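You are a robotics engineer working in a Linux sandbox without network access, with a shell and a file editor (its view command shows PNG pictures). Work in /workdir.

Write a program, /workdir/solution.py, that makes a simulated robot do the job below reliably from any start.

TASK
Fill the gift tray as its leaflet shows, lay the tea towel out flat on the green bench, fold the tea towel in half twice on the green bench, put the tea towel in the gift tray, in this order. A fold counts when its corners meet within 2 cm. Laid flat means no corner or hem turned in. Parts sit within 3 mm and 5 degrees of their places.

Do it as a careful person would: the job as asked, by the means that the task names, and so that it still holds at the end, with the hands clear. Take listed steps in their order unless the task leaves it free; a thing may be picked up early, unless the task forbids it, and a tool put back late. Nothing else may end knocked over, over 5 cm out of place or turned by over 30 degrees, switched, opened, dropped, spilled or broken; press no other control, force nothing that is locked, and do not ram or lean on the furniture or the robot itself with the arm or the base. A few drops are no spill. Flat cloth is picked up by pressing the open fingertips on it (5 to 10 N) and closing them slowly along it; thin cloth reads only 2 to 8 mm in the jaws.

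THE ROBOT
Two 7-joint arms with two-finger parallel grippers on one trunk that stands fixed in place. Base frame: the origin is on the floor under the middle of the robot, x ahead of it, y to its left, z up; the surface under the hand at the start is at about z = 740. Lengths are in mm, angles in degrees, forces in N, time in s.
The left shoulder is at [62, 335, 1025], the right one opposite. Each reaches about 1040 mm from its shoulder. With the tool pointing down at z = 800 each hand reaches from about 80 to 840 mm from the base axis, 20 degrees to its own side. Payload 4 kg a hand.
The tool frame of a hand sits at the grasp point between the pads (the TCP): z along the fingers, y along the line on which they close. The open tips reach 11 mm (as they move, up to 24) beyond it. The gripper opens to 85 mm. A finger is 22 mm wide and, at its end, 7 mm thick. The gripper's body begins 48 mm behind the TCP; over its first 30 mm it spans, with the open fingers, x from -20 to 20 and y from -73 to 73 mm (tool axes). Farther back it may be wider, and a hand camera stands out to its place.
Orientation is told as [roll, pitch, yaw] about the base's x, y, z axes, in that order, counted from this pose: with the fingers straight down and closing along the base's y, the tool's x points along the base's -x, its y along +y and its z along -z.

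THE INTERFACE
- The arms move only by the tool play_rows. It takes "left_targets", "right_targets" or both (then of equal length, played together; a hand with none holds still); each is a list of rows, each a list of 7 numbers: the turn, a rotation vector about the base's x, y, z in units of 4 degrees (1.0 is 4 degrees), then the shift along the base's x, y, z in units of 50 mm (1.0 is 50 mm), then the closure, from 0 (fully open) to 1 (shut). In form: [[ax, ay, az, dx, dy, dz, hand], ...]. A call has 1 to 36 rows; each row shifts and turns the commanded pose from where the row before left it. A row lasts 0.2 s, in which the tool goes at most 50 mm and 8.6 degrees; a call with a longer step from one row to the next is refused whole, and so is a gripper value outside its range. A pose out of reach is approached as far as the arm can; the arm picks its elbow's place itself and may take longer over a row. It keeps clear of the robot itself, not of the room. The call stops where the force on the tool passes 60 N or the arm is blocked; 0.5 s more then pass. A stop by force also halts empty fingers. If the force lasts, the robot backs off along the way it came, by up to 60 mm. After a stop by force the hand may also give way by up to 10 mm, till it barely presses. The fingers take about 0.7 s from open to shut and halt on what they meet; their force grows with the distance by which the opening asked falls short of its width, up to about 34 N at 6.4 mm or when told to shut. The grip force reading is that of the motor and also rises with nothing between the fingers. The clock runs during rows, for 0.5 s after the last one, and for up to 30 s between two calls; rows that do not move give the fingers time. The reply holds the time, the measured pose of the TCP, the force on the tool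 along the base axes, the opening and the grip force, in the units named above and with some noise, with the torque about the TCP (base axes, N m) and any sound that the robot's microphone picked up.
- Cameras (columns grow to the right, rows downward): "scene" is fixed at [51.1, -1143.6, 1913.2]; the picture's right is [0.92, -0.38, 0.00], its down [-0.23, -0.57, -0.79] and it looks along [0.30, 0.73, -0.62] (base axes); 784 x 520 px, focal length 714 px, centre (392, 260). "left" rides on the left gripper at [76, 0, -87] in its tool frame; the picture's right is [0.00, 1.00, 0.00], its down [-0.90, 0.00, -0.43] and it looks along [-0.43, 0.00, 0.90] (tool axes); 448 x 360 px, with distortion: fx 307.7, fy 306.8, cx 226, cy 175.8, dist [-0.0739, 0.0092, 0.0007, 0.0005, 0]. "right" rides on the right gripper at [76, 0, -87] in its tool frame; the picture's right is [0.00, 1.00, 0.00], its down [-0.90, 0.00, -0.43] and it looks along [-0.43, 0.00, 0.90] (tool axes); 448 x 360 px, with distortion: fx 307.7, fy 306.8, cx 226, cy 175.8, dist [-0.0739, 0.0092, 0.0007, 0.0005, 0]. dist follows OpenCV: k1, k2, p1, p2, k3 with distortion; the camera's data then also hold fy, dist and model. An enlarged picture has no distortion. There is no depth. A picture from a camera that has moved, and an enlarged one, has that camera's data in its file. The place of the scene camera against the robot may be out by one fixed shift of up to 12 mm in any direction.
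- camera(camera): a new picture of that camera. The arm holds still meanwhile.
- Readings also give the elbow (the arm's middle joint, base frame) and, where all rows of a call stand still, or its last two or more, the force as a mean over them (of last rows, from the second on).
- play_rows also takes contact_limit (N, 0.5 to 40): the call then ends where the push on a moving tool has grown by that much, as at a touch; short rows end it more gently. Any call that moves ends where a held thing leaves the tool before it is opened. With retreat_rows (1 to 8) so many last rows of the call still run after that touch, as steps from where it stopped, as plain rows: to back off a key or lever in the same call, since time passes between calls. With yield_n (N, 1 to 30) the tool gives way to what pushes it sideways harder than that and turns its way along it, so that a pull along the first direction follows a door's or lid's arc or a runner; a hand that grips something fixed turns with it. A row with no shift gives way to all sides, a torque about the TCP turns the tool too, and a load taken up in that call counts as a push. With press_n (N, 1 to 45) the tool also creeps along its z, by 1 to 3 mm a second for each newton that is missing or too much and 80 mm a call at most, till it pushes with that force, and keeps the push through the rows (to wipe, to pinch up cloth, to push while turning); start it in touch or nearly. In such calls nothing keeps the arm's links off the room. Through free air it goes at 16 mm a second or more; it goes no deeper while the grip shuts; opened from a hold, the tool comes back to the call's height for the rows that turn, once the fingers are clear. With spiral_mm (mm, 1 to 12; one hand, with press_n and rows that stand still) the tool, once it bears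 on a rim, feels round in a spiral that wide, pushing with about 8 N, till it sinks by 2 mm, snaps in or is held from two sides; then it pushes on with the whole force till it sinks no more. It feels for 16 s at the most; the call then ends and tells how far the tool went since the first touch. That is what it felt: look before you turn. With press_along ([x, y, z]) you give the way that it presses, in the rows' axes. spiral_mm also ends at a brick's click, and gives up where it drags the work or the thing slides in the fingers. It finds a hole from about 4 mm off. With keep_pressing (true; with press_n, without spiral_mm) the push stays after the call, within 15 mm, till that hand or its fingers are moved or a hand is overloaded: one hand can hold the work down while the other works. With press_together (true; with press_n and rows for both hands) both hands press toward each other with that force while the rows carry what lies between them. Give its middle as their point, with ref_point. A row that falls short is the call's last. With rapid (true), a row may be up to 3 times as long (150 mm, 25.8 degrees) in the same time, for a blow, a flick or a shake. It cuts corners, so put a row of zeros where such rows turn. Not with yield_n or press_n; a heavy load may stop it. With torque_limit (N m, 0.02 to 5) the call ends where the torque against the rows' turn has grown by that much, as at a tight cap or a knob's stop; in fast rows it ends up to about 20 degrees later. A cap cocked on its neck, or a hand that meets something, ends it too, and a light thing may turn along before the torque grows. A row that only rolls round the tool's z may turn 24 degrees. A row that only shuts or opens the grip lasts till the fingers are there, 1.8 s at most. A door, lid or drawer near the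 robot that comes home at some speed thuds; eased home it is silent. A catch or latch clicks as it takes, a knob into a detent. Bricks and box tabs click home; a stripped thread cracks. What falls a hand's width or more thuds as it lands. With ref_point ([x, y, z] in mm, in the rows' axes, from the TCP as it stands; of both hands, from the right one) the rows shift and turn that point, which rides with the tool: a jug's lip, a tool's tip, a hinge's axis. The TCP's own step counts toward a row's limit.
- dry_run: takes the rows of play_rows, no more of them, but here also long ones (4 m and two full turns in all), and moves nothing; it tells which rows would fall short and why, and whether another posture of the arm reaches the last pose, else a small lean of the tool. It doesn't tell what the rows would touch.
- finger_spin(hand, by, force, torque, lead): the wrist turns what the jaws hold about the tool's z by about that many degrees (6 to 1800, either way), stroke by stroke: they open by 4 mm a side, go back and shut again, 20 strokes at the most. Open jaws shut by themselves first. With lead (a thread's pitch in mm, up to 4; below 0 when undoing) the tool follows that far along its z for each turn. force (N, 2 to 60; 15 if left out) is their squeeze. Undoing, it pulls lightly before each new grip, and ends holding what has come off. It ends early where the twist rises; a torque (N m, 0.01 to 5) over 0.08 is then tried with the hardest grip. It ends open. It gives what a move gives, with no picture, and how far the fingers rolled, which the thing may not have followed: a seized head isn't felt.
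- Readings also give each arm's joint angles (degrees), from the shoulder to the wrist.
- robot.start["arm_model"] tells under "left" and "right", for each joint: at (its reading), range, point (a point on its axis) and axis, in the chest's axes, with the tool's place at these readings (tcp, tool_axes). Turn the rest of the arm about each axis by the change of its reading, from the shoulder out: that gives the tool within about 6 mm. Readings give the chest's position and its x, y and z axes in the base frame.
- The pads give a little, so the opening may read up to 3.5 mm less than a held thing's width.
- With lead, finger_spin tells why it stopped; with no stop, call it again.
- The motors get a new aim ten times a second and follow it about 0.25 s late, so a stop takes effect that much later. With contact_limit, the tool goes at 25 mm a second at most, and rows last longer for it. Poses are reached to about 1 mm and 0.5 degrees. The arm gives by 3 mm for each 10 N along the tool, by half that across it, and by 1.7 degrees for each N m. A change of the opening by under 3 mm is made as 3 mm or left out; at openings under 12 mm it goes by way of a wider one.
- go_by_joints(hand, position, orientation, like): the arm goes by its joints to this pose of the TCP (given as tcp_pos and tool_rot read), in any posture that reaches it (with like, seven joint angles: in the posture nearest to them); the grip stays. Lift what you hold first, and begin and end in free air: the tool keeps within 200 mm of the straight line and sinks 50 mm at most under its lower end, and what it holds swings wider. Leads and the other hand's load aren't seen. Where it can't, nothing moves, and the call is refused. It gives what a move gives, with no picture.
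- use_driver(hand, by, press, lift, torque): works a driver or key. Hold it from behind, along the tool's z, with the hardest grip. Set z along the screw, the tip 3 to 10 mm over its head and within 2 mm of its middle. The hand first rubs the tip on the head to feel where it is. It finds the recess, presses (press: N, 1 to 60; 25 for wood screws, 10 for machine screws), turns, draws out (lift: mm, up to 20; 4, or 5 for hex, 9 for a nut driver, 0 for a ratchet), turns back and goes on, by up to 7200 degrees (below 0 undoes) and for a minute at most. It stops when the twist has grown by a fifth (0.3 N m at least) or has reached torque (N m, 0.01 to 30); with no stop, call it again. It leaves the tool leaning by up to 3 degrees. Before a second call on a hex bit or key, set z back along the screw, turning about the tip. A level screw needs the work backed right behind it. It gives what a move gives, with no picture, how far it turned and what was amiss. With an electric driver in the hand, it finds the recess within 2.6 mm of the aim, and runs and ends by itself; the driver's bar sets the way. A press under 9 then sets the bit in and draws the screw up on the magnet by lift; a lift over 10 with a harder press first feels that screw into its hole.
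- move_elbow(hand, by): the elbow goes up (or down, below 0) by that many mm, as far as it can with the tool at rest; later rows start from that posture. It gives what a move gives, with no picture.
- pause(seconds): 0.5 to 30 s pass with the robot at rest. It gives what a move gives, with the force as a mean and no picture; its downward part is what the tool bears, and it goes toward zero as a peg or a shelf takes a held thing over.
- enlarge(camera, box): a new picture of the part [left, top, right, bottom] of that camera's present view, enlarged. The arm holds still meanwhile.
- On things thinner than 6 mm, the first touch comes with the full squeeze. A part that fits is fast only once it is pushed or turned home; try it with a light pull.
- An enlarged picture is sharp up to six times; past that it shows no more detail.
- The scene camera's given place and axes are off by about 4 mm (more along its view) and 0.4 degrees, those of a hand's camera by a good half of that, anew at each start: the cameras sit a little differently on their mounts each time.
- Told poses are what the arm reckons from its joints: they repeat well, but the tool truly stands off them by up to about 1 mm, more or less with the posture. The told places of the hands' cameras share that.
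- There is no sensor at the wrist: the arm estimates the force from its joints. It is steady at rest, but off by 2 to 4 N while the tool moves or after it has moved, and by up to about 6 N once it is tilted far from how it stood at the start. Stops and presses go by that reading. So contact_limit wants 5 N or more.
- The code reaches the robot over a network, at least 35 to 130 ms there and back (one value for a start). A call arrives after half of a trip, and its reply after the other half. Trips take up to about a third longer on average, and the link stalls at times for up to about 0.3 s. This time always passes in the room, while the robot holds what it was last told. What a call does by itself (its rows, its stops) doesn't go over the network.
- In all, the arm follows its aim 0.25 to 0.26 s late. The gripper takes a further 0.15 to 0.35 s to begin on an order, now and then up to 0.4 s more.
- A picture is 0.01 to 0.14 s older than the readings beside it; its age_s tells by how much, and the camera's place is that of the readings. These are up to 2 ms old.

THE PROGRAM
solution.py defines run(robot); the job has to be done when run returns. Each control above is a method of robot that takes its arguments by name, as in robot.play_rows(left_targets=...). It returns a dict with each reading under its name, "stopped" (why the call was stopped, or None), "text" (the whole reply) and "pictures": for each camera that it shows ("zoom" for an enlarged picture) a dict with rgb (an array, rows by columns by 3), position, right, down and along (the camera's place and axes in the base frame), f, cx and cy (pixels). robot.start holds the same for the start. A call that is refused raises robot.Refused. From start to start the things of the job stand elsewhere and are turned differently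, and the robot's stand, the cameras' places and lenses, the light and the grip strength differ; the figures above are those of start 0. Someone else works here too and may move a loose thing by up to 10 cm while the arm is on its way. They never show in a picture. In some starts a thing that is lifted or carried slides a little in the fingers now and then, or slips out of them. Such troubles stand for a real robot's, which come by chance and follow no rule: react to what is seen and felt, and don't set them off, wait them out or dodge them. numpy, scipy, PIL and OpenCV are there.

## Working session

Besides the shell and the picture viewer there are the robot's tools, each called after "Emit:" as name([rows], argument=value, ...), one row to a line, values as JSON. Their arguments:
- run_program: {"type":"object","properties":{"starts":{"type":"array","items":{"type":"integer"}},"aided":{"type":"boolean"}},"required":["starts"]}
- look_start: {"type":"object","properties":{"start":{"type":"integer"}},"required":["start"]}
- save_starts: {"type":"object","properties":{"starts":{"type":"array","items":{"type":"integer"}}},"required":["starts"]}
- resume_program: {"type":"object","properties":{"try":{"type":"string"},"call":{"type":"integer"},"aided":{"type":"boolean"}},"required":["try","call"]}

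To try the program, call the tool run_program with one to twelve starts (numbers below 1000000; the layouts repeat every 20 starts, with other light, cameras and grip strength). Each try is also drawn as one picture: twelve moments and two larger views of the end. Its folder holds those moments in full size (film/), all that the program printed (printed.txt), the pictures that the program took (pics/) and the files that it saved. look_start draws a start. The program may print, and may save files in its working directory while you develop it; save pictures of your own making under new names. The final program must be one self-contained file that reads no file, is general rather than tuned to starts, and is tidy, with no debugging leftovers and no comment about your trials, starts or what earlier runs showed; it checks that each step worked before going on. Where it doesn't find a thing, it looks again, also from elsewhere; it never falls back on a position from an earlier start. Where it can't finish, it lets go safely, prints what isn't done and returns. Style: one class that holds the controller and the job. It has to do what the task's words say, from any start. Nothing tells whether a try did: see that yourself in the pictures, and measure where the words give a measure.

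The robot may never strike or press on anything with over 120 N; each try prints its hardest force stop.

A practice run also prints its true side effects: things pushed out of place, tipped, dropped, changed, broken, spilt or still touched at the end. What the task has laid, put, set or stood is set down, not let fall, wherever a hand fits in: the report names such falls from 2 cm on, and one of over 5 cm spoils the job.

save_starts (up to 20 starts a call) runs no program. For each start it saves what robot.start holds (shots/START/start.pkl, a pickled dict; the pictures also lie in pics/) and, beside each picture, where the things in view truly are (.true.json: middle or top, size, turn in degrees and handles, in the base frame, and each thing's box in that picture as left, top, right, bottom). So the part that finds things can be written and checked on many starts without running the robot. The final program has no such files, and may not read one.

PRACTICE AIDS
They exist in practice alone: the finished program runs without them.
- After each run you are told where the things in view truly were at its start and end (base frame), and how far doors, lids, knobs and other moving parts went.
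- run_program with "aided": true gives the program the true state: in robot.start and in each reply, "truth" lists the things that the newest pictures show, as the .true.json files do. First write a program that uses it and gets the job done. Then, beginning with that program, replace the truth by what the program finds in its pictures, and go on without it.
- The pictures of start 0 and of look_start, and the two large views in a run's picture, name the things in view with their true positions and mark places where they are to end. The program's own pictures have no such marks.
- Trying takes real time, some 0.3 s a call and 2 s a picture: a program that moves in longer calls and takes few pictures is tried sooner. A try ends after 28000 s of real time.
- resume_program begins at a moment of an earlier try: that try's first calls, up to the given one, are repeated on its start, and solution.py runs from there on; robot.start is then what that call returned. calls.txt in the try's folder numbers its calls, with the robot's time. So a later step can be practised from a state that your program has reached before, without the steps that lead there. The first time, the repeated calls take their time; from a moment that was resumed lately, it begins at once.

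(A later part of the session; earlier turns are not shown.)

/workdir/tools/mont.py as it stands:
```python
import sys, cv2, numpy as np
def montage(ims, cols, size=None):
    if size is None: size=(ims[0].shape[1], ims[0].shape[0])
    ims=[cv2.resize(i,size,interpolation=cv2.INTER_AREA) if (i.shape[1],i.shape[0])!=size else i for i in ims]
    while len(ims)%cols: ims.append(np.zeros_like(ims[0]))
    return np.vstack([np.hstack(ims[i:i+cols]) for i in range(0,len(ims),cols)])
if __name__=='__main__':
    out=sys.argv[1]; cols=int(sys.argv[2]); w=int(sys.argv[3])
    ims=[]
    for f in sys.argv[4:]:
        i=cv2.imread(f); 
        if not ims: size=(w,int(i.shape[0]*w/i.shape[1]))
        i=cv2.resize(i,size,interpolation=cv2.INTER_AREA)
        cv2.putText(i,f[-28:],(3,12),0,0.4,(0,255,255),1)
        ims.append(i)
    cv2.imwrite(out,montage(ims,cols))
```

Emit:
run_program(starts=[112,113,114,115,116,117,118,119,120,121,122,123], aided=true)

```text
start 112: the program ran to its end; ended at 703 s after 442 calls; force stops 0; side effects: none; picture: runs/062_start112/film.png
truly, at the start (base frame, mm): gift tray middle [364.0, 383.0, 755.0], turned -92.0 degrees; candle tin middle [512.0, 107.0, 761.0], turned -126.0 degrees; match jar middle [602.0, 252.0, 769.0], turned 137.0 degrees; beeswax votive middle [301.0, 95.0, 765.0], turned -114.0 degrees; tin lid middle [422.0, 170.0, 746.0], turned -173.0 degrees; jar cork middle [346.0, 194.0, 751.0], turned -130.0 degrees; tea towel middle [342.0, -106.0, 762.0], its own corners [[491.0, -60.0, 756.0], [449.0, -136.0, 743.0], [226.0, -151.0, 741.0], [354.0, -105.0, 822.0]], 23% lying open; green bench top [538.0, -194.0, 740.0], turned -90.0 degrees; gift tray top [366.0, 421.0, 744.0], turned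 -92.0 degrees; gift tray leaflet middle [759.0, 214.0, 873.0], turned -85.0 degrees
truly, at the end (base frame, mm): gift tray middle [365.0, 384.0, 755.0], turned -92.0 degrees; candle tin middle [444.0, 286.0, 769.0], turned -126.0 degrees; match jar middle [359.0, 288.0, 777.0], turned 137.0 degrees; beeswax votive middle [279.0, 291.0, 773.0], turned -114.0 degrees; tin lid middle [444.0, 286.0, 787.0], turned 177.0 degrees; jar cork middle [359.0, 288.0, 808.0], turned -130.0 degrees; tea towel middle [405.0, 406.0, 759.0], its own corners [[313.0, 456.0, 745.0], [301.0, 485.0, 751.0], [425.0, 498.0, 745.0], [363.0, 405.0, 745.0]], 23% lying open; green bench top [538.0, -194.0, 740.0], turned -90.0 degrees; gift tray top [367.0, 422.0, 744.0], turned -92.0 degrees; yellow t-shirt middle [422.0, -518.0, 775.0], its own corners (two of the hem, then the upper outer ends) [[342.0, -514.0, 743.0], [418.0, -496.0, 742.0], [440.0, -617.0, 741.0], [362.0, -446.0, 743.0]], the middle of its top edge [515.0, -571.0, 742.0], 17% lying open; folded yellow t-shirt middle [410.0, -785.0, 771.0], turned -89.0 degrees; folded yellow t-shirt middle [407.0, -782.0, 750.0], turned -91.0 degrees

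start 113: the program ran to its end; ended at 1003 s after 588 calls; force stops 2, the hardest at 85 N; side effects: none; picture: runs/062_start113/film.png
truly, at the start (base frame, mm): gift tray middle [491.0, 321.0, 755.0], turned 93.0 degrees; candle tin middle [649.0, 114.0, 761.0], turned -92.0 degrees; match jar middle [442.0, 52.0, 769.0], turned -8.0 degrees; beeswax votive middle [535.0, 83.0, 765.0], turned -106.0 degrees; tin lid middle [633.0, -72.0, 746.0], turned 35.0 degrees; jar cork middle [337.0, 114.0, 751.0], turned -110.0 degrees; tea towel middle [485.0, -139.0, 760.0], its own corners [[587.0, -34.0, 759.0], [582.0, -112.0, 741.0], [376.0, -218.0, 741.0], [457.0, -72.0, 745.0]], 20% lying open; green bench top [638.0, -244.0, 740.0], turned -90.0 degrees; gift tray top [493.0, 283.0, 744.0], turned 93.0 degrees; gift tray leaflet middle [851.0, 159.0, 873.0], turned -82.0 degrees
truly, at the end (base frame, mm): gift tray middle [491.0, 321.0, 755.0], turned 93.0 degrees; candle tin middle [405.0, 413.0, 769.0], turned -97.0 degrees; match jar middle [490.0, 418.0, 777.0], turned -10.0 degrees; beeswax votive middle [570.0, 422.0, 773.0], turned -99.0 degrees; tin lid middle [405.0, 413.0, 787.0], turned 105.0 degrees; jar cork middle [490.0, 418.0, 808.0], turned -101.0 degrees; tea towel middle [462.0, -146.0, 742.0], its own corners [[594.0, -374.0, 741.0], [305.0, -345.0, 741.0], [332.0, 78.0, 751.0], [613.0, 56.0, 741.0]], 96% lying open; green bench top [638.0, -244.0, 740.0], turned -90.0 degrees; gift tray top [493.0, 283.0, 744.0], turned 93.0 degrees; yellow t-shirt middle [522.0, -569.0, 775.0], its own corners (two of the hem, then the upper outer ends) [[442.0, -564.0, 743.0], [518.0, -546.0, 742.0], [540.0, -667.0,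 741.0], [462.0, -496.0, 743.0]], the middle of its top edge [615.0, -621.0, 742.0], 17% lying open
trying again: the towel lies out of reach
trying again: the towel is not in the fingers
trying again: the towel was moved
trying again: no two opposite corners were found
trying again: the towel was moved

start 114: the program ran to its end; ended at 580 s after 384 calls; force stops 0; side effects: none; picture: runs/062_start114/film.png
truly, at the start (base frame, mm): gift tray middle [483.0, 298.0, 755.0], turned -88.0 degrees; candle tin middle [565.0, 18.0, 761.0], turned -106.0 degrees; match jar middle [448.0, 36.0, 769.0], turned 113.0 degrees; beeswax votive middle [303.0, 103.0, 765.0], turned -168.0 degrees; tin lid middle [545.0, 105.0, 746.0], turned -95.0 degrees; jar cork middle [327.0, 26.0, 751.0], turned 106.0 degrees; tea towel middle [387.0, -158.0, 762.0], its own corners [[510.0, -76.0, 757.0], [495.0, -150.0, 741.0], [270.0, -210.0, 741.0], [441.0, -121.0, 787.0]], 22% lying open; green bench top [588.0, -244.0, 740.0], turned -90.0 degrees; gift tray top [482.0, 336.0, 744.0], turned -88.0 degrees; gift tray leaflet middle [775.0, 168.0, 873.0], turned -81.0 degrees
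truly, at the end (base frame, mm): gift tray middle [483.0, 299.0, 755.0], turned -88.0 degrees; candle tin middle [569.0, 206.0, 769.0], turned -105.0 degrees; beeswax votive middle [402.0, 200.0, 773.0], turned -169.0 degrees; tin lid middle [569.0, 206.0, 787.0], turned -95.0 degrees; tea towel middle [474.0, 287.0, 771.0], its own corners [[441.0, 99.0, 741.0], [427.0, 176.0, 805.0], [608.0, 276.0, 745.0], [444.0, 431.0, 745.0]], 33% lying open; green bench top [588.0, -244.0, 740.0], turned -90.0 degrees; gift tray top [482.0, 337.0, 744.0], turned -88.0 degrees; yellow t-shirt middle [472.0, -568.0, 775.0], its own corners (two of the hem, then the upper outer ends) [[392.0, -564.0, 743.0], [468.0, -546.0, 742.0], [490.0, -667.0, 741.0], [412.0, -496.0, 743.0]], the middle of its top edge [565.0, -621.0, 742.0], 17% lying open; gift tray leaflet middle [775.0, 168.0, 873.0], turned -81.0 degrees; folded yellow t-shirt middle [460.0, -835.0, 771.0], turned -89.0 degrees; folded yellow t-shirt middle [457.0, -832.0, 750.0], turned -91.0 degrees

start 115: the program ran to its end; ended at 734 s after 502 calls; force stops 0; side effects: none; picture: runs/062_start115/film.png
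truly, at the start (base frame, mm): gift tray middle [434.0, 314.0, 755.0], turned 101.0 degrees; candle tin middle [572.0, 99.0, 761.0], turned -81.0 degrees; match jar middle [446.0, 41.0, 769.0], turned -162.0 degrees; beeswax votive middle [301.0, 22.0, 765.0], turned 96.0 degrees; tin lid middle [499.0, 106.0, 746.0], turned -90.0 degrees; jar cork middle [580.0, 12.0, 751.0], turned -104.0 degrees; tea towel middle [395.0, -114.0, 760.0], its own corners [[536.0, -52.0, 747.0], [487.0, -127.0, 741.0], [266.0, -145.0, 741.0], [388.0, -49.0, 749.0]], 26% lying open; green bench top [588.0, -244.0, 740.0], turned -90.0 degrees; gift tray top [441.0, 276.0, 744.0], turned 101.0 degrees; gift tray leaflet middle [777.0, 209.0, 873.0], turned -76.0 degrees
truly, at the end (base frame, mm): gift tray middle [434.0, 314.0, 755.0], turned 100.0 degrees; candle tin middle [337.0, 394.0, 769.0], turned -83.0 degrees; match jar middle [422.0, 410.0, 777.0], turned -161.0 degrees; beeswax votive middle [500.0, 423.0, 773.0], turned 95.0 degrees; tin lid middle [337.0, 394.0, 787.0], turned -90.0 degrees; jar cork middle [422.0, 410.0, 808.0], turned -104.0 degrees; tea towel middle [462.0, -136.0, 741.0], its own corners [[314.0, 81.0, 745.0], [609.0, 81.0, 741.0], [614.0, -348.0, 751.0], [321.0, -356.0, 741.0]], 100% lying open; green bench top [588.0, -244.0, 740.0], turned -90.0 degrees; gift tray top [441.0, 277.0, 744.0], turned 100.0 degrees; yellow t-shirt middle [472.0, -568.0, 775.0], its own corners (two of the hem, then the upper outer ends) [[392.0, -564.0, 743.0], [468.0, -546.0, 742.0], [490.0, -667.0, 741.0], [412.0, -496.0, 743.0]], the middle of its top edge [565.0, -621.0, 742.0], 17% lying open
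trying again: the towel is not in the fingers

start 116: the program ran to its end; ended at 946 s after 564 calls; force stops 0; side effects: none; picture: runs/062_start116/film.png
truly, at the start (base frame, mm): gift tray middle [448.0, 368.0, 755.0], turned -90.0 degrees; candle tin middle [642.0, 125.0, 761.0], turned -74.0 degrees; match jar middle [376.0, 83.0, 769.0], turned -100.0 degrees; beeswax votive middle [369.0, 148.0, 765.0], turned 167.0 degrees; tin lid middle [529.0, 117.0, 746.0], turned -114.0 degrees; jar cork middle [446.0, 108.0, 751.0], turned -145.0 degrees; tea towel middle [496.0, -27.0, 765.0], its own corners [[635.0, 15.0, 754.0], [591.0, -73.0, 741.0], [401.0, -47.0, 749.0], [559.0, 25.0, 774.0]], 20% lying open; green bench top [638.0, -194.0, 740.0], turned -90.0 degrees; gift tray top [448.0, 406.0, 744.0], turned -90.0 degrees; gift tray leaflet middle [828.0, 144.0, 873.0], turned -78.0 degrees; yellow t-shirt middle [522.0, -519.0, 775.0], its own corners (two of the hem, then the upper outer ends) [[442.0, -514.0, 743.0], [518.0, -496.0, 742.0], [540.0, -617.0, 741.0], [462.0, -446.0, 743.0]], the middle of its top edge [615.0, -571.0, 742.0], 17% lying open
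truly, at the end (base frame, mm): gift tray middle [448.0, 369.0, 755.0], turned -90.0 degrees; candle tin middle [529.0, 273.0, 769.0], turned -74.0 degrees; match jar middle [444.0, 272.0, 777.0], turned -100.0 degrees; beeswax votive middle [364.0, 273.0, 773.0], turned 167.0 degrees; tin lid middle [529.0, 273.0, 788.0], turned -103.0 degrees; jar cork middle [444.0, 272.0, 808.0], turned -134.0 degrees; tea towel middle [497.0, -133.0, 745.0], its own corners [[576.0, 114.0, 749.0], [344.0, -38.0, 752.0], [552.0, -394.0, 755.0], [379.0, -214.0, 753.0]], 55% lying open; green bench top [638.0, -194.0, 740.0], turned -90.0 degrees; gift tray top [448.0, 407.0, 744.0], turned -90.0 degrees; yellow t-shirt middle [522.0, -519.0, 775.0], its own corners (two of the hem, then the upper outer ends) [[442.0, -514.0, 743.0], [518.0, -496.0, 742.0], [540.0, -617.0, 741.0], [462.0, -446.0, 743.0]], the middle of its top edge [615.0, -571.0, 742.0], 17% lying open
trying again: the towel is not in the fingers
trying again: the towel is not in the fingers

start 117: the program ran to its end; ended at 1044 s after 605 calls; force stops 0; side effects: none; picture: runs/062_start117/film.png
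truly, at the start (base frame, mm): gift tray middle [481.0, 423.0, 755.0], turned -92.0 degrees; candle tin middle [642.0, 122.0, 761.0], turned -121.0 degrees; match jar middle [381.0, 202.0, 769.0], turned 153.0 degrees; beeswax votive middle [334.0, 115.0, 765.0], turned -18.0 degrees; tin lid middle [550.0, 175.0, 746.0], turned -80.0 degrees; jar cork middle [451.0, 215.0, 751.0], turned -45.0 degrees; tea towel middle [520.0, -5.0, 762.0], its own corners [[602.0, 126.0, 757.0], [623.0, 36.0, 741.0], [442.0, -105.0, 741.0], [549.0, 54.0, 783.0]], 22% lying open; green bench top [638.0, -144.0, 740.0], turned -90.0 degrees; gift tray top [482.0, 461.0, 744.0], turned -92.0 degrees; gift tray leaflet middle [824.0, 302.0, 873.0], turned -90.0 degrees
truly, at the end (base frame, mm): gift tray middle [480.0, 424.0, 755.0], turned -92.0 degrees; candle tin middle [560.0, 325.0, 769.0], turned -72.0 degrees; match jar middle [473.0, 327.0, 777.0], turned 153.0 degrees; beeswax votive middle [393.0, 331.0, 773.0], turned -18.0 degrees; tin lid middle [560.0, 325.0, 787.0], turned -80.0 degrees; jar cork middle [473.0, 327.0, 808.0], turned -25.0 degrees; tea towel middle [467.0, -97.0, 742.0], its own corners [[593.0, -322.0, 741.0], [306.0, -297.0, 750.0], [348.0, 133.0, 744.0], [630.0, 96.0, 749.0]], 98% lying open; green bench top [638.0, -144.0, 740.0], turned -90.0 degrees; gift tray top [482.0, 462.0, 744.0], turned -92.0 degrees; yellow t-shirt middle [522.0, -468.0, 775.0], its own corners (two of the hem, then the upper outer ends) [[442.0, -464.0, 743.0], [518.0, -446.0, 742.0], [541.0, -567.0, 741.0], [462.0, -396.0, 743.0]], the middle of its top edge [616.0, -521.0, 742.0], 17% lying open
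trying again: no two opposite corners were found
trying again: the towel's end does not lie on the bench
trying again: the towel is not in the fingers
trying again: the towel's end does not lie on the bench
trying again: the towel is not in the fingers
trying again: the towel is not in the fingers

start 118: the program ran to its end; ended at 697 s after 474 calls; force stops 0; side effects: none; picture: runs/062_start118/film.png
truly, at the start (base frame, mm): gift tray middle [393.0, 368.0, 755.0], turned -92.0 degrees; candle tin middle [572.0, 88.0, 761.0], turned -101.0 degrees; match jar middle [390.0, 187.0, 769.0], turned -75.0 degrees; beeswax votive middle [286.0, 102.0, 765.0], turned 165.0 degrees; tin lid middle [490.0, 127.0, 746.0], turned -94.0 degrees; jar cork middle [381.0, 117.0, 751.0], turned 65.0 degrees; tea towel middle [429.0, -88.0, 761.0], its own corners [[577.0, -51.0, 759.0], [532.0, -127.0, 741.0], [297.0, -128.0, 741.0], [493.0, -106.0, 777.0]], 22% lying open; green bench top [588.0, -194.0, 740.0], turned -90.0 degrees; gift tray top [394.0, 406.0, 744.0], turned -92.0 degrees; gift tray leaflet middle [790.0, 248.0, 873.0], turned -79.0 degrees
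truly, at the end (base frame, mm): gift tray middle [392.0, 370.0, 755.0], turned -92.0 degrees; beeswax votive middle [305.0, 277.0, 773.0], turned 165.0 degrees; tea towel middle [474.0, -127.0, 743.0], its own corners [[321.0, 87.0, 745.0], [597.0, 69.0, 762.0], [579.0, -338.0, 745.0], [351.0, -346.0, 741.0]], 90% lying open; green bench top [588.0, -194.0, 740.0], turned -90.0 degrees; gift tray top [393.0, 407.0, 744.0], turned -92.0 degrees; yellow t-shirt middle [472.0, -518.0, 775.0], its own corners (two of the hem, then the upper outer ends) [[392.0, -514.0, 743.0], [468.0, -496.0, 742.0], [491.0, -617.0, 741.0], [413.0, -446.0, 743.0]], the middle of its top edge [566.0, -571.0, 742.0], 17% lying open
trying again: the towel is not in the fingers
trying again: the towel is not in the fingers
trying again: the towel is not in the fingers
trying again: the towel is not in the fingers
trying again: the towel is not in the fingers

start 119: the program ran to its end; ended at 804 s after 525 calls; force stops 0; side effects: none; picture: runs/062_start119/film.png
truly, at the start (base frame, mm): gift tray middle [478.0, 324.0, 755.0], turned 98.0 degrees; candle tin middle [584.0, 43.0, 761.0], turned -75.0 degrees; match jar middle [512.0, 37.0, 769.0], turned -50.0 degrees; beeswax votive middle [280.0, 103.0, 765.0], turned 15.0 degrees; tin lid middle [431.0, 86.0, 746.0], turned -98.0 degrees; jar cork middle [344.0, 45.0, 751.0], turned -2.0 degrees; tea towel middle [362.0, -158.0, 760.0], its own corners [[493.0, -72.0, 762.0], [474.0, -175.0, 741.0], [251.0, -197.0, 741.0], [315.0, -79.0, 752.0]], 23% lying open; green bench top [588.0, -244.0, 740.0], turned -90.0 degrees; gift tray top [483.0, 286.0, 744.0], turned 98.0 degrees; gift tray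 leaflet middle [785.0, 79.0, 873.0], turned -101.0 degrees
truly, at the end (base frame, mm): gift tray middle [478.0, 324.0, 755.0], turned 97.0 degrees; candle tin middle [385.0, 409.0, 769.0], turned -114.0 degrees; match jar middle [471.0, 420.0, 777.0], turned -50.0 degrees; beeswax votive middle [550.0, 430.0, 773.0], turned 15.0 degrees; tin lid middle [385.0, 409.0, 787.0], turned -108.0 degrees; jar cork middle [471.0, 420.0, 808.0], turned -2.0 degrees; tea towel middle [531.0, 282.0, 763.0], its own corners [[473.0, 357.0, 749.0], [514.0, 332.0, 745.0], [424.0, 292.0, 745.0], [431.0, 310.0, 761.0]], 20% lying open; green bench top [588.0, -244.0, 740.0], turned -90.0 degrees; gift tray top [483.0, 287.0, 744.0], turned 97.0 degrees; yellow t-shirt middle [472.0, -568.0, 775.0], its own corners (two of the hem, then the upper outer ends) [[392.0, -564.0, 743.0], [468.0, -546.0, 742.0], [490.0, -667.0, 741.0], [412.0, -496.0, 743.0]], the middle of its top edge [565.0, -621.0, 742.0], 17% lying open; gift tray leaflet middle [785.0, 79.0, 873.0], turned -101.0 degrees; folded yellow t-shirt middle [460.0, -835.0, 771.0], turned -89.0 degrees; folded yellow t-shirt middle [457.0, -832.0, 750.0], turned -91.0 degrees
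all done

start 120: the program ran to its end; ended at 1106 s after 638 calls; force stops 0; side effects: none; picture: runs/062_start120/film.png
truly, at the start (base frame, mm): gift tray middle [436.0, 373.0, 755.0], turned -92.0 degrees; candle tin middle [603.0, 113.0, 761.0], turned -79.0 degrees; match jar middle [356.0, 89.0, 769.0], turned 130.0 degrees; beeswax votive middle [308.0, 178.0, 765.0], turned 158.0 degrees; tin lid middle [488.0, 142.0, 746.0], turned 108.0 degrees; jar cork middle [391.0, 176.0, 751.0], turned -174.0 degrees; tea towel middle [435.0, -54.0, 763.0], its own corners [[561.0, 17.0, 753.0], [537.0, -62.0, 741.0], [348.0, -102.0, 741.0], [433.0, 23.0, 751.0]], 20% lying open; green bench top [588.0, -194.0, 740.0], turned -90.0 degrees; gift tray top [437.0, 411.0, 744.0], turned -92.0 degrees; gift tray leaflet middle [773.0, 224.0, 873.0], turned -82.0 degrees
truly, at the end (base frame, mm): gift tray middle [437.0, 373.0, 755.0], turned -92.0 degrees; candle tin middle [516.0, 274.0, 769.0], turned -79.0 degrees; match jar middle [430.0, 277.0, 777.0], turned 130.0 degrees; beeswax votive middle [349.0, 280.0, 773.0], turned 158.0 degrees; tin lid middle [516.0, 274.0, 787.0], turned 109.0 degrees; jar cork middle [430.0, 277.0, 808.0], turned -174.0 degrees; tea towel middle [496.0, -129.0, 746.0], its own corners [[564.0, 99.0, 772.0], [328.0, -42.0, 741.0], [539.0, -391.0, 744.0], [398.0, -176.0, 755.0]], 49% lying open; green bench top [588.0, -194.0, 740.0], turned -90.0 degrees; gift tray top [438.0, 411.0, 744.0], turned -92.0 degrees; yellow t-shirt middle [472.0, -518.0, 775.0], its own corners (two of the hem, then the upper outer ends) [[392.0, -514.0, 743.0], [468.0, -496.0, 742.0], [490.0, -617.0, 741.0],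 [412.0, -446.0, 743.0]], the middle of its top edge [565.0, -571.0, 742.0], 17% lying open

start 121: the program ran to its end; ended at 464 s after 337 calls; force stops 0; side effects: none; picture: runs/062_start121/film.png
truly, at the start (base frame, mm): gift tray middle [509.0, 356.0, 755.0], turned 93.0 degrees; candle tin middle [545.0, 151.0, 761.0], turned -71.0 degrees; match jar middle [358.0, 141.0, 769.0], turned 81.0 degrees; beeswax votive middle [314.0, 205.0, 765.0], turned 47.0 degrees; tin lid middle [436.0, 141.0, 746.0], turned 93.0 degrees; jar cork middle [320.0, 311.0, 751.0], turned -12.0 degrees; tea towel middle [457.0, -82.0, 760.0], its own corners [[534.0, 54.0, 754.0], [547.0, -41.0, 741.0], [427.0, -246.0, 743.0], [496.0, -15.0, 783.0]], 25% lying open; green bench top [638.0, -194.0, 740.0], turned -90.0 degrees; gift tray top [512.0, 318.0, 744.0], turned 93.0 degrees; gift tray leaflet middle [784.0, 253.0, 873.0], turned -91.0 degrees
truly, at the end (base frame, mm): gift tray middle [510.0, 357.0, 755.0], turned 93.0 degrees; candle tin middle [423.0, 448.0, 769.0], turned -72.0 degrees; match jar middle [509.0, 454.0, 777.0], turned 81.0 degrees; beeswax votive middle [588.0, 458.0, 773.0], turned 47.0 degrees; tin lid middle [423.0, 448.0, 787.0], turned 55.0 degrees; jar cork middle [509.0, 454.0, 808.0], turned 16.0 degrees; tea towel middle [548.0, 297.0, 763.0], its own corners [[487.0, 349.0, 745.0], [498.0, 332.0, 745.0], [446.0, 278.0, 750.0], [440.0, 298.0, 756.0]], 18% lying open; green bench top [638.0, -194.0, 740.0], turned -90.0 degrees; gift tray top [512.0, 319.0, 744.0], turned 93.0 degrees; gift tray leaflet middle [784.0, 253.0, 873.0], turned -91.0 degrees; yellow t-shirt middle [522.0, -518.0, 775.0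], its own corners (two of the hem, then the upper outer ends) [[442.0, -514.0, 743.0], [518.0, -496.0, 742.0], [541.0, -617.0, 741.0], [463.0, -446.0, 743.0]], the middle of its top edge [616.0, -571.0, 742.0], 17% lying open; folded yellow t-shirt middle [511.0, -785.0, 771.0], turned -89.0 degrees; folded yellow t-shirt middle [508.0, -781.0, 750.0], turned -91.0 degrees
all done

start 122: the program ran to its end; ended at 942 s after 558 calls; force stops 0; side effects: none; picture: runs/062_start122/film.png
truly, at the start (base frame, mm): gift tray middle [418.0, 330.0, 755.0], turned -91.0 degrees; candle tin middle [558.0, -13.0, 761.0], turned -100.0 degrees; match jar middle [445.0, 133.0, 769.0], turned -34.0 degrees; beeswax votive middle [265.0, 122.0, 765.0], turned 132.0 degrees; tin lid middle [430.0, 39.0, 746.0], turned -7.0 degrees; jar cork middle [348.0, 101.0, 751.0], turned -144.0 degrees; tea towel middle [378.0, -157.0, 763.0], its own corners [[499.0, -80.0, 760.0], [477.0, -181.0, 741.0], [275.0, -191.0, 741.0], [400.0, -77.0, 741.0]], 22% lying open; green bench top [538.0, -244.0, 740.0], turned -90.0 degrees; gift tray top [419.0, 368.0, 744.0], turned -91.0 degrees; gift tray leaflet middle [732.0, 211.0, 873.0], turned -90.0 degrees
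truly, at the end (base frame, mm): gift tray middle [385.0, 293.0, 755.0], turned -75.0 degrees; candle tin middle [490.0, 223.0, 769.0], turned -84.0 degrees; match jar middle [407.0, 200.0, 777.0], turned -15.0 degrees; beeswax votive middle [329.0, 178.0, 773.0], turned 149.0 degrees; tin lid middle [490.0, 223.0, 787.0], turned 9.0 degrees; jar cork middle [407.0, 200.0, 808.0], turned -127.0 degrees; tea towel middle [443.0, -111.0, 742.0], its own corners [[302.0, -329.0, 750.0], [589.0, -315.0, 752.0], [580.0, 111.0, 743.0], [316.0, 74.0, 741.0]], 97% lying open; green bench top [538.0, -244.0, 740.0], turned -90.0 degrees; gift tray top [375.0, 330.0, 744.0], turned -75.0 degrees; yellow t-shirt middle [422.0, -568.0, 775.0], its own corners (two of the hem, then the upper outer ends) [[342.0, -564.0, 743.0], [418.0, -546.0, 742.0], [440.0, -667.0, 741.0], [362.0, -496.0, 743.0]], the middle of its top edge [515.0, -621.0, 742.0], 17% lying open; gift tray leaflet middle [732.0, 211.0, 873.0], turned -90.0 degrees
trying again: the towel's end does not lie on the bench
trying again: the towel is not in the fingers
trying again: the towel is not in the fingers
trying again: no two opposite corners were found

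start 123: the program ran to its end; ended at 1014 s after 604 calls; force stops 0; side effects: none; picture: runs/062_start123/film.png
truly, at the start (base frame, mm): gift tray middle [486.0, 416.0, 755.0], turned -84.0 degrees; candle tin middle [650.0, 171.0, 761.0], turned -101.0 degrees; match jar middle [466.0, 186.0, 769.0], turned 72.0 degrees; beeswax votive middle [402.0, 202.0, 765.0], turned -80.0 degrees; tin lid middle [570.0, 169.0, 746.0], turned -107.0 degrees; jar cork middle [333.0, 101.0, 751.0], turned -178.0 degrees; tea towel middle [436.0, -28.0, 757.0], its own corners [[546.0, 92.0, 755.0], [538.0, 6.0, 751.0], [345.0, -95.0, 741.0], [296.0, 12.0, 741.0]], 29% lying open; green bench top [638.0, -144.0, 740.0], turned -90.0 degrees; gift tray top [483.0, 454.0, 744.0], turned -84.0 degrees; gift tray leaflet middle [804.0, 318.0, 873.0], turned -93.0 degrees
truly, at the end (base frame, mm): gift tray middle [486.0, 418.0, 755.0], turned -84.0 degrees; match jar middle [492.0, 322.0, 777.0], turned 42.0 degrees; beeswax votive middle [411.0, 315.0, 773.0], turned -80.0 degrees; tin lid middle [577.0, 331.0, 787.0], turned -102.0 degrees; jar cork middle [492.0, 322.0, 808.0], turned -178.0 degrees; tea towel middle [493.0, -120.0, 745.0], its own corners [[536.0, -362.0, 748.0], [338.0, -224.0, 749.0], [563.0, 138.0, 749.0], [374.0, -12.0, 741.0]], 55% lying open; green bench top [638.0, -144.0, 740.0], turned -90.0 degrees; gift tray top [482.0, 456.0, 744.0], turned -84.0 degrees; yellow t-shirt middle [522.0, -469.0, 775.0], its own corners (two of the hem, then the upper outer ends) [[442.0, -464.0, 743.0], [518.0, -446.0, 742.0], [540.0, -567.0, 741.0], [462.0, -396.0, 743.0]], the middle of its top edge [615.0, -521.0, 742.0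], 17% lying open
trying again: no two opposite corners were found
trying again: the towel's end does not lie on the bench
trying again: the towel's end does not lie on the bench
trying again: the towel's end does not lie on the bench
```

```bash
cd /workdir && python3 tools/seq.py 062
```

```text
062_start112 style 5
  [035 0.23 [88,158,159,224,281,127]] f-1: P[2.0] (again) P[2.4] t285 P[3.1] t188 (again) P[3.7] t280 P[3.1] t335 S460
  [057 0.47 [255,256,252,394,495,171]] f-1: P[4.1] P[3.1] t318 S459
  [067 0.56 [280,214,428,397,505,218]] f-1: way 0 near (again) P[2.4,7.5] S348
  [074 0.98 [290,291,435,409,522,502]] f-1: way 2 near P[2.0,2.7] S386
  [080 0.99 [286,292,420,422,516,505]] f0: P[2.4,2.4]
  [085 0.51 [295,295,12,9,303,287]] f1: (again) P[4.4,13.9] P[5.1] real time 2606 END [097 0.23 [32,112,71,125,120,101]]
062_start113 style 1
  [034 0.2 [80,167,136,232,281,131]] f-1: P[3.1] P[9.6] t222 P[3.1] t208 !out of reach
  [047 0.21 [27,108,84,52,77,79]] f-1: (again) P[4.3] P[0.0] !in the fingers
  [054 0.16 [39,62,32,53,41,58]] f-1: P[8.1] !towel was moved
  [060 0.21 [118,32,99,83,85,56]] f-1: P[4.0] (again) P[4.0] t138 P[3.1] t240 P[2.8] t259 P[3.7] t282 !corners were found
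  [079 0.19 [134,216,52,119,251,98]] f-1: (again) (again) P[2.8] P[2.8] t274 (again) P[2.8] t318 S459
  [093 0.58 [273,260,414,426,518,207]] f-1: way 0 near !towel was moved
  [095 0.58 [273,260,414,426,518,207]] f-1: way 1 near P[1.9,3.7] S383
  [102 0.8 [241,203,397,434,507,429]] f-1: way 2 near P[1.9,2.5] S386
  [108 0.97 [288,269,413,426,525,482]] f-1: way 0 near (again) P[1.6,2.5] S385
  [115 0.99 [291,288,426,431,527,507]] f-1: way 1 near P[1.9,2.5] S382
  [122 0.98 [290,292,423,435,526,511]] f-1: way 2 near P[1.9,1.9] S386 real time 3561 END [128 0.96 [290,282,430,424,523,506]]
062_start114 style 4
  [034 0.22 [77,198,88,233,275,77]] f-1: P[3.2] (again) P[4.8] t220 P[2.8] t217 P[2.5] t331 S457
  [052 0.58 [253,223,416,422,516,233]] f-1: way 0 near P[2.5,3.5] S382
  [059 0.86 [245,231,411,426,510,451]] f-1: way 0 near P[2.5,2.8] S386
  [066 0.98 [292,288,424,420,524,500]] f0: P[12.8,2.8]
  [071 0.5 [290,292,9,29,287,294]] f1: (again) P[3.2,14.0] P[3.5] real time 1652 END [083 0.33 [101,226,332,215,243,263]]
062_start115 style 2
  [035 0.26 [90,155,148,222,286,126]] f-1: P[3.2] P[3.2] t332 S460
  [045 0.59 [277,260,415,408,499,195]] f-1: way 0 near (again) P[8.0,2.4] S367
  [052 0.83 [230,247,434,374,472,464]] f-1: way 1 near P[2.0,2.7] S385
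  [059 0.99 [282,287,428,427,511,516]] f-1: way 2 near P[2.4,2.7] S381
  [065 0.99 [290,282,435,416,507,518]] f-1: way 0 near P[2.7,2.4] S373
  [072 0.88 [233,249,436,416,493,485]] f-1: way 1 near P[1.5,2.4] S386 !in the fingers
  [077 0.26 [39,140,325,333,370,287]] f-1: P[14.8] P[3.2] t293 P[3.2] t337 S458
  [091 0.35 [234,235,304,391,477,160]] f-1: way 0 near P[2.4,3.6] S361
  [098 0.76 [296,140,435,397,466,459]] f-1: way 1 near P[2.4,2.0] S386
  [105 0.98 [293,286,413,435,520,507]] f-1: way 2 near P[2.0,2.0] S386
  [111 0.97 [290,289,431,428,523,513]] f-1: way 0 near P[2.0,2.0] S386 real time 2254 END [118 1.0 [295,293,437,429,524,523]]
062_start116 style 0
  [032 0.2 [99,175,79,192,242,108]] f-1: P[2.3] P[2.3] t313 S461
  [042 0.58 [278,272,417,427,514,200]] f-1: way 0 near (again) P[7.4,2.7] S385
  [049 0.95 [298,270,433,421,525,500]] f-1: way 2 near P[2.7,2.7] S385
  [055 0.98 [288,291,418,430,521,507]] f0: P[2.3,2.7]
  [060 0.52 [296,292,24,20,316,272]] f-1: (again) P[3.1] P[2.7] t339 S459
  [070 0.59 [290,222,404,421,509,216]] f-1: way 0 near P[2.0,14.0] S386 !in the fingers
  [075 0.21 [84,70,173,111,108,179]] f-1: (again) P[3.5] P[2.3] t302 P[3.1] t275 P[2.3] t238 P[12.1] t336 S458
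  [097 0.57 [244,216,403,419,244,475]] f-1: way 0 near (again) P[2.7,2.3] S382
  [104 0.97 [284,282,409,433,519,496]] f0: (again) P[2.7,2.7]
  [109 0.54 [294,283,50,47,326,253]] f-1: P[2.7] P[3.1] t264 P[2.7] t346 S460
  [123 0.55 [267,267,381,412,516,168]] f-1: way 0 near P[3.1,0.0] !in the fingers real time 3202 END [127 0.55 [277,250,383,412,509,179]]
062_start117 style 1
  [032 0.22 [94,196,93,229,281,87]] f-1: P[2.4] P[5.5] t222 P[2.4] t255 P[3.3] t262 P[2.9] t243 !corners were found
  [051 0.15 [41,40,64,63,97,42]] f-1: P[3.5] !on the bench
  [056 0.18 [65,17,31,88,38,71]] f-1: P[7.3] P[0.0] !in the fingers
  [063 0.18 [90,76,40,113,61,52]] f-1: (again) P[4.4] !on the bench
  [068 0.15 [39,46,21,19,25,57]] f-1: (again) P[2.9] P[2.9] t168 P[2.4] t317 S458
  [082 0.59 [272,243,396,419,517,198]] f-1: way 0 near (again) P[1.5,2.4] S385
  [089 1.0 [293,292,428,424,529,505]] f0: (again) P[2.9,2.4]
  [094 0.52 [290,292,22,26,313,269]] f-1: P[3.3] P[3.5] t157 P[0.0] !in the fingers
  [105 0.14 [46,63,29,42,83,22]] f-1: P[2.4] P[0.0] !in the fingers
  [113 0.15 [100,41,98,158,99,154]] f-1: P[2.4] P[12.8] t329 S457
  [123 0.59 [260,264,416,401,206,476]] f-1: way 0 near P[2.0,2.4] S384 real time 3762 END [130 0.98 [288,284,420,432,517,509]]
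062_start118 style 3
  [032 0.22 [90,200,102,235,291,57]] f-1: P[2.9] P[3.2] t281 P[14.4] t276 P[3.2] t338 S461
  [050 0.59 [279,245,424,411,514,207]] f-1: way 0 near P[3.2,2.5] S363
  [057 0.85 [295,274,306,401,514,375]] f-1: way 2 far (again) P[2.9,2.5] S363
  [063 0.85 [280,223,414,401,513,440]] f-1: way 0 near P[6.5,2.9] S375
  [070 0.95 [295,256,420,415,519,480]] f-1: way 1 near P[0.0,2.9] !in the fingers
  [074 0.9 [286,244,409,421,516,467]] f-1: way 2 near P[0.0,2.1] !in the fingers
  [078 0.88 [287,231,409,422,516,459]] f-1: way 0 near P[0.0,3.2] !in the fingers
  [082 0.86 [286,214,407,423,514,450]] f-1: way 1 near P[0.0,2.9] !in the fingers
  [086 0.83 [290,195,410,423,518,438]] f-1: way 2 near P[0.0,5.5] !in the fingers
  [090 0.81 [282,182,406,425,512,429]] f-1: P[3.2] P[2.1] t229 P[2.9] t348 S459
  [104 0.57 [273,268,423,410,507,198]] f-1: way 0 near P[2.9,3.2] S385 real time 2137 END [111 0.9 [277,228,434,408,497,483]]
062_start119 style 3
  [032 0.23 [107,135,178,224,273,186]] f-1: P[2.0] (again) (again) P[3.6] t302 P[3.6] t218 P[2.8] t291 P[2.8] t331 S459
  [054 0.6 [250,287,389,433,513,189]] f-1: way 0 near P[2.8,2.4] S385
  [061 0.97 [267,283,416,434,520,492]] f-1: way 2 near P[2.4,2.8] S384
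  [067 0.88 [278,246,415,411,506,471]] f-1: way 0 near (again) P[2.4,3.2] S376
  [074 0.88 [230,228,428,401,488,458]] f-1: way 1 near P[11.6,2.4] S386
  [081 0.99 [285,281,418,421,522,491]] f-1: way 2 near P[2.0,2.8] S384
  [087 0.99 [286,282,422,411,525,484]] f-1: way 0 near (again) P[2.4,2.8] S374
  [094 0.99 [284,293,435,421,525,507]] f-1: way 1 near P[2.4,2.4] S384
  [101 0.97 [287,279,408,434,524,491]] f0: P[3.2,2.8]
  [106 0.5 [293,282,35,4,293,282]] f1: P[3.6,12.0]
  [111 0.26 [125,24,120,128,140,119]] f2: P[12.8] real time 2629 END [118 0.2 [48,25,64,98,81,87]]
062_start120 style 0
  [032 0.2 [83,151,128,193,244,135]] f-1: P[3.2] P[2.4] t327 S458
  [042 0.58 [287,277,414,415,509,182]] f-1: way 0 near (again) P[1.9,2.4] S381
  [049 1.0 [296,293,428,429,529,511]] f0: P[2.7,3.5]
  [054 0.49 [298,295,14,10,308,285]] f-1: P[2.4] (again) P[4.3] t166 (again) (again) P[3.5] t132 P[3.2] t329 S459
  [072 0.5 [245,279,421,287,512,199]] f-1: way 0 near P[1.9,2.4] S386
  [079 0.99 [292,295,423,431,524,512]] f0: (again) P[2.7,3.2]
  [084 0.5 [296,296,14,8,301,291]] f-1: P[2.7] P[1.9] t312 S459
  [094 0.51 [285,291,293,431,487,141]] f-1: (again) P[3.2] P[1.9] t333 S458
  [104 0.48 [276,272,309,430,485,162]] f-1: P[2.7] P[2.7] t335 S459
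  [114 0.48 [258,260,300,429,496,174]] f-1: P[2.7] P[2.4] t301 P[2.7] t228 (again) P[1.6] t308 S458
  [132 0.49 [283,273,302,407,468,135]] f-1: P[3.2] P[3.5] t330 S458 real time 3715 END [142 0.49 [277,257,322,408,491,152]]
062_start121 style 5
  [032 0.25 [97,244,84,238,319,71]] f-1: P[1.5] P[3.3] t321 S458
  [042 0.6 [280,255,411,403,511,185]] f-1: way 0 near P[2.4,2.4] S364
  [049 0.96 [282,291,433,403,521,492]] f-1: way 1 near P[3.9,2.1] S385
  [056 0.99 [284,282,414,428,520,494]] f0: P[2.7,2.4]
  [061 0.52 [293,285,27,9,287,291]] f1: P[3.6,12.3]
  [066 0.25 [115,24,118,121,135,120]] f2: P[5.7] real time 1299 END [073 0.18 [20,22,70,75,82,68]]
062_start122 style 4
  [033 0.22 [105,169,101,202,251,129]] f-1: P[2.0] P[2.8] t309 S459
  [043 0.59 [287,264,420,416,504,196]] f-1: way 0 near (again) P[4.1,2.0] S383
  [050 0.8 [234,177,433,427,486,466]] f-1: way 0 near P[2.8,1.5] S384
  [057 1.0 [295,294,424,432,523,516]] f0: (again) P[2.8,2.4]
  [062 0.52 [295,294,21,29,313,276]] f-1: P[2.4] P[3.2] t158 !on the bench
  [071 0.18 [90,150,32,72,136,93]] f-1: (again) P[4.1] P[0.0] !in the fingers
  [078 0.15 [72,100,20,76,98,64]] f-1: P[44.4] !in the fingers
  [081 0.16 [65,134,36,69,103,97]] f-1: P[3.6] P[2.8] t80 P[2.8] t232 P[2.4] t246 P[2.8] t262 !corners were found
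  [100 0.23 [56,166,134,286,275,159]] f-1: P[2.4] P[2.4] t356 S460
  [110 0.45 [274,231,402,407,500,203]] f-1: way 0 near P[3.6,1.5] S378
  [117 0.81 [231,157,416,421,470,449]] f-1: way 2 near P[2.0,2.0] S372 real time 3352 END [123 0.97 [287,267,403,426,521,475]]
062_start123 style 2
  [032 0.29 [86,118,263,218,275,242]] f-1: P[2.3] P[2.9] t228 (again) P[3.2] t181 P[2.3] t258 P[2.9] t247 !corners were found
  [051 0.21 [101,268,163,207,109,63]] f-1: P[2.9] P[3.2] t315 S459
  [061 0.54 [265,295,363,405,506,137]] f-1: P[2.9] P[2.9] t331 S460
  [071 0.55 [253,278,357,406,509,149]] f-1: P[2.9] P[2.0] t354 S459
  [081 0.58 [272,269,396,416,516,178]] f-1: way 0 near P[2.0,3.2] S369
  [088 0.93 [265,288,400,428,519,474]] f-1: way 1 near P[2.0,2.3] S386
  [095 1.0 [293,289,431,426,526,510]] f0: (again) (again) P[2.3,3.2]
  [100 0.49 [297,288,17,6,303,282]] f-1: P[3.2] P[8.5] t157 !on the bench
  [109 0.16 [51,101,43,100,66,74]] f-1: (again) P[6.8] !on the bench
  [114 0.18 [99,150,32,55,146,112]] f-1: P[10.8] !on the bench
  [119 0.16 [71,131,54,36,105,106]] f-1: P[11.5] P[3.6] t282 P[2.3] t332 S461 real time 3532 END [133 0.55 [241,241,386,426,501,215]]
```

```bash
cd /workdir && python3 tools/mont.py view/a.png 4 400 runs/062_start112/{080,085}_shape.jpg runs/062_start114/{066,071}_shape.jpg runs/062_start116/{055,060,104,109}_shape.jpg runs/062_start117/{089,094}_shape.jpg runs/062_start119/{101,106}_shape.jpg runs/062_start120/{049,054,079,084}_shape.jpg runs/062_start121/{056,061}_shape.jpg runs/062_start122/{057,062}_shape.jpg  runs/062_start123/{095,100}_shape.jpg; for s in 112 114 116 117 119 120 121 122 123; do echo == $s; grep -e 'R folded? [12]' -B1 runs/062_start$s/log.txt | grep -v '^--' | cut -c1-170; done
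```

```text
== 112
# R view TRUE [[353,-275,745],[349,20,749],[354,28,748],[345,-267,741]] open 0.51 top 757 d [295,295,12,9,303,287]
# R folded? 1 [303. 217. 293. 211.] gaps [12.  3.  3.  2.] 1.013 [0.99, 1.0, 0.99, 0.99]
== 114
# R view TRUE [[348,-263,741],[379,25,752],[352,24,742],[355,-268,741]] open 0.5 top 759 d [290,292,9,29,287,294]
# R folded? 1 [302. 214. 294. 214.] gaps [9. 3. 3. 8.] 1.011 [0.99, 0.97, 0.99, 0.99]
# R view TRUE [[282,-80,742],[266,-113,751],[377,-260,743],[358,-218,751]] open 0.36 top 769 d [38,47,158,184,204,140]
# R folded? 2 [269. 212. 211. 124.] gaps [53.  2.  4.  2.] 1.132 [0.6, 0.89, 0.97, 0.97]
== 116
# R view TRUE [[362,-296,746],[349,0,741],[352,20,741],[363,-272,743]] open 0.52 top 762 d [296,292,24,20,316,272]
# R folded? 1 [317. 216. 288. 211.] gaps [ 9.  2. 10. 10.] 1.006 [0.99, 0.99, 0.98, 0.98]
# R view TRUE [[365,45,741],[330,-247,750],[362,-281,743],[382,1,757]] open 0.54 top 758 d [294,283,50,47,326,253]
# R folded? 1 [311. 207. 305. 232.] gaps [ 4.  7. 13. 17.] 1.013 [0.91, 0.98, 0.98, 0.91]
== 117
# R view TRUE [[343,-235,741],[378,53,752],[389,75,744],[348,-214,743]] open 0.52 top 754 d [290,292,22,26,313,269]
# R folded? 1 [314. 216. 290. 212.] gaps [15.  2.  2.  4.] 1.012 [0.89, 0.96, 0.99, 0.97]
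== 119
# R view TRUE [[360,31,745],[347,-262,751],[343,-261,750],[391,17,753]] open 0.5 top 770 d [293,282,35,4,293,282]
# R folded? 1 [295. 212. 287. 214.] gaps [5. 8. 1. 5.] 1.008 [0.95, 0.97, 1.0, 0.99]
# R view TRUE [[321,-95,759],[440,-130,743],[359,-229,741],[353,-211,755]] open 0.26 top 790 d [125,24,120,128,140,119]
# R folded? 2 [220. 154. 205. 149.] gaps [22.  9.  5. 17.] 1.022 [0.91, 0.93, 0.95, 0.95]
# R folded? 2 [220. 154. 205. 149.] gaps [22.  9.  5. 17.] 1.022 [0.91, 0.93, 0.95, 0.95]
# R in tray 0.994 0.91
# R folded? 2 [158. 174. 142. 179.] gaps [15. 12. 10. 20.] 1.085 [0.25, 0.14, 0.1, 0.31]
== 120
# R view TRUE [[367,-304,741],[348,-7,741],[346,3,743],[371,-291,746]] open 0.49 top 767 d [298,295,14,10,308,285]
# R folded? 1 [307. 222. 286. 185.] gaps [6. 2. 9. 1.] 1.019 [0.99, 0.99, 0.83, 0.98]
# R view TRUE [[357,11,741],[367,-285,741],[366,-290,747],[366,6,751]] open 0.5 top 759 d [296,296,14,8,301,291]
# R folded? 1 [303. 217. 294. 195.] gaps [5. 5. 6. 3.] 1.009 [0.96, 0.97, 0.83, 0.99]
== 121
# R view TRUE [[356,9,741],[355,-284,741],[353,-278,747],[379,6,755]] open 0.52 top 755 d [293,285,27,9,287,291]
# R folded? 1 [300. 216. 298. 212.] gaps [9. 4. 2. 4.] 1.01 [0.92, 0.95, 0.99, 0.99]
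# R view TRUE [[319,-109,741],[431,-135,741],[365,-236,741],[350,-222,754]] open 0.25 top 789 d [115,24,118,121,135,120]
# R folded? 2 [204. 151. 203. 147.] gaps [14.  3.  4. 14.] 1.021 [0.97, 0.99, 0.96, 0.97]
# R folded? 2 [204. 151. 203. 147.] gaps [14.  3.  4. 14.] 1.021 [0.97, 0.99, 0.96, 0.97]
== 122
# R view TRUE [[340,22,741],[332,-273,741],[354,-291,746],[348,3,744]] open 0.52 top 755 d [295,294,21,29,313,276]
# R folded? 1 [308. 214. 289. 214.] gaps [ 5.  3.  4. 16.] 1.009 [0.82, 0.94, 0.94, 0.86]
== 123
# R view TRUE [[366,-277,744],[351,20,744],[352,26,745],[371,-261,744]] open 0.49 top 766 d [297,288,17,6,303,282]
# R folded? 1 [307. 218. 290. 201.] gaps [ 7.  2. 11.  2.] 1.005 [0.99, 1.0, 0.95, 0.99]
```

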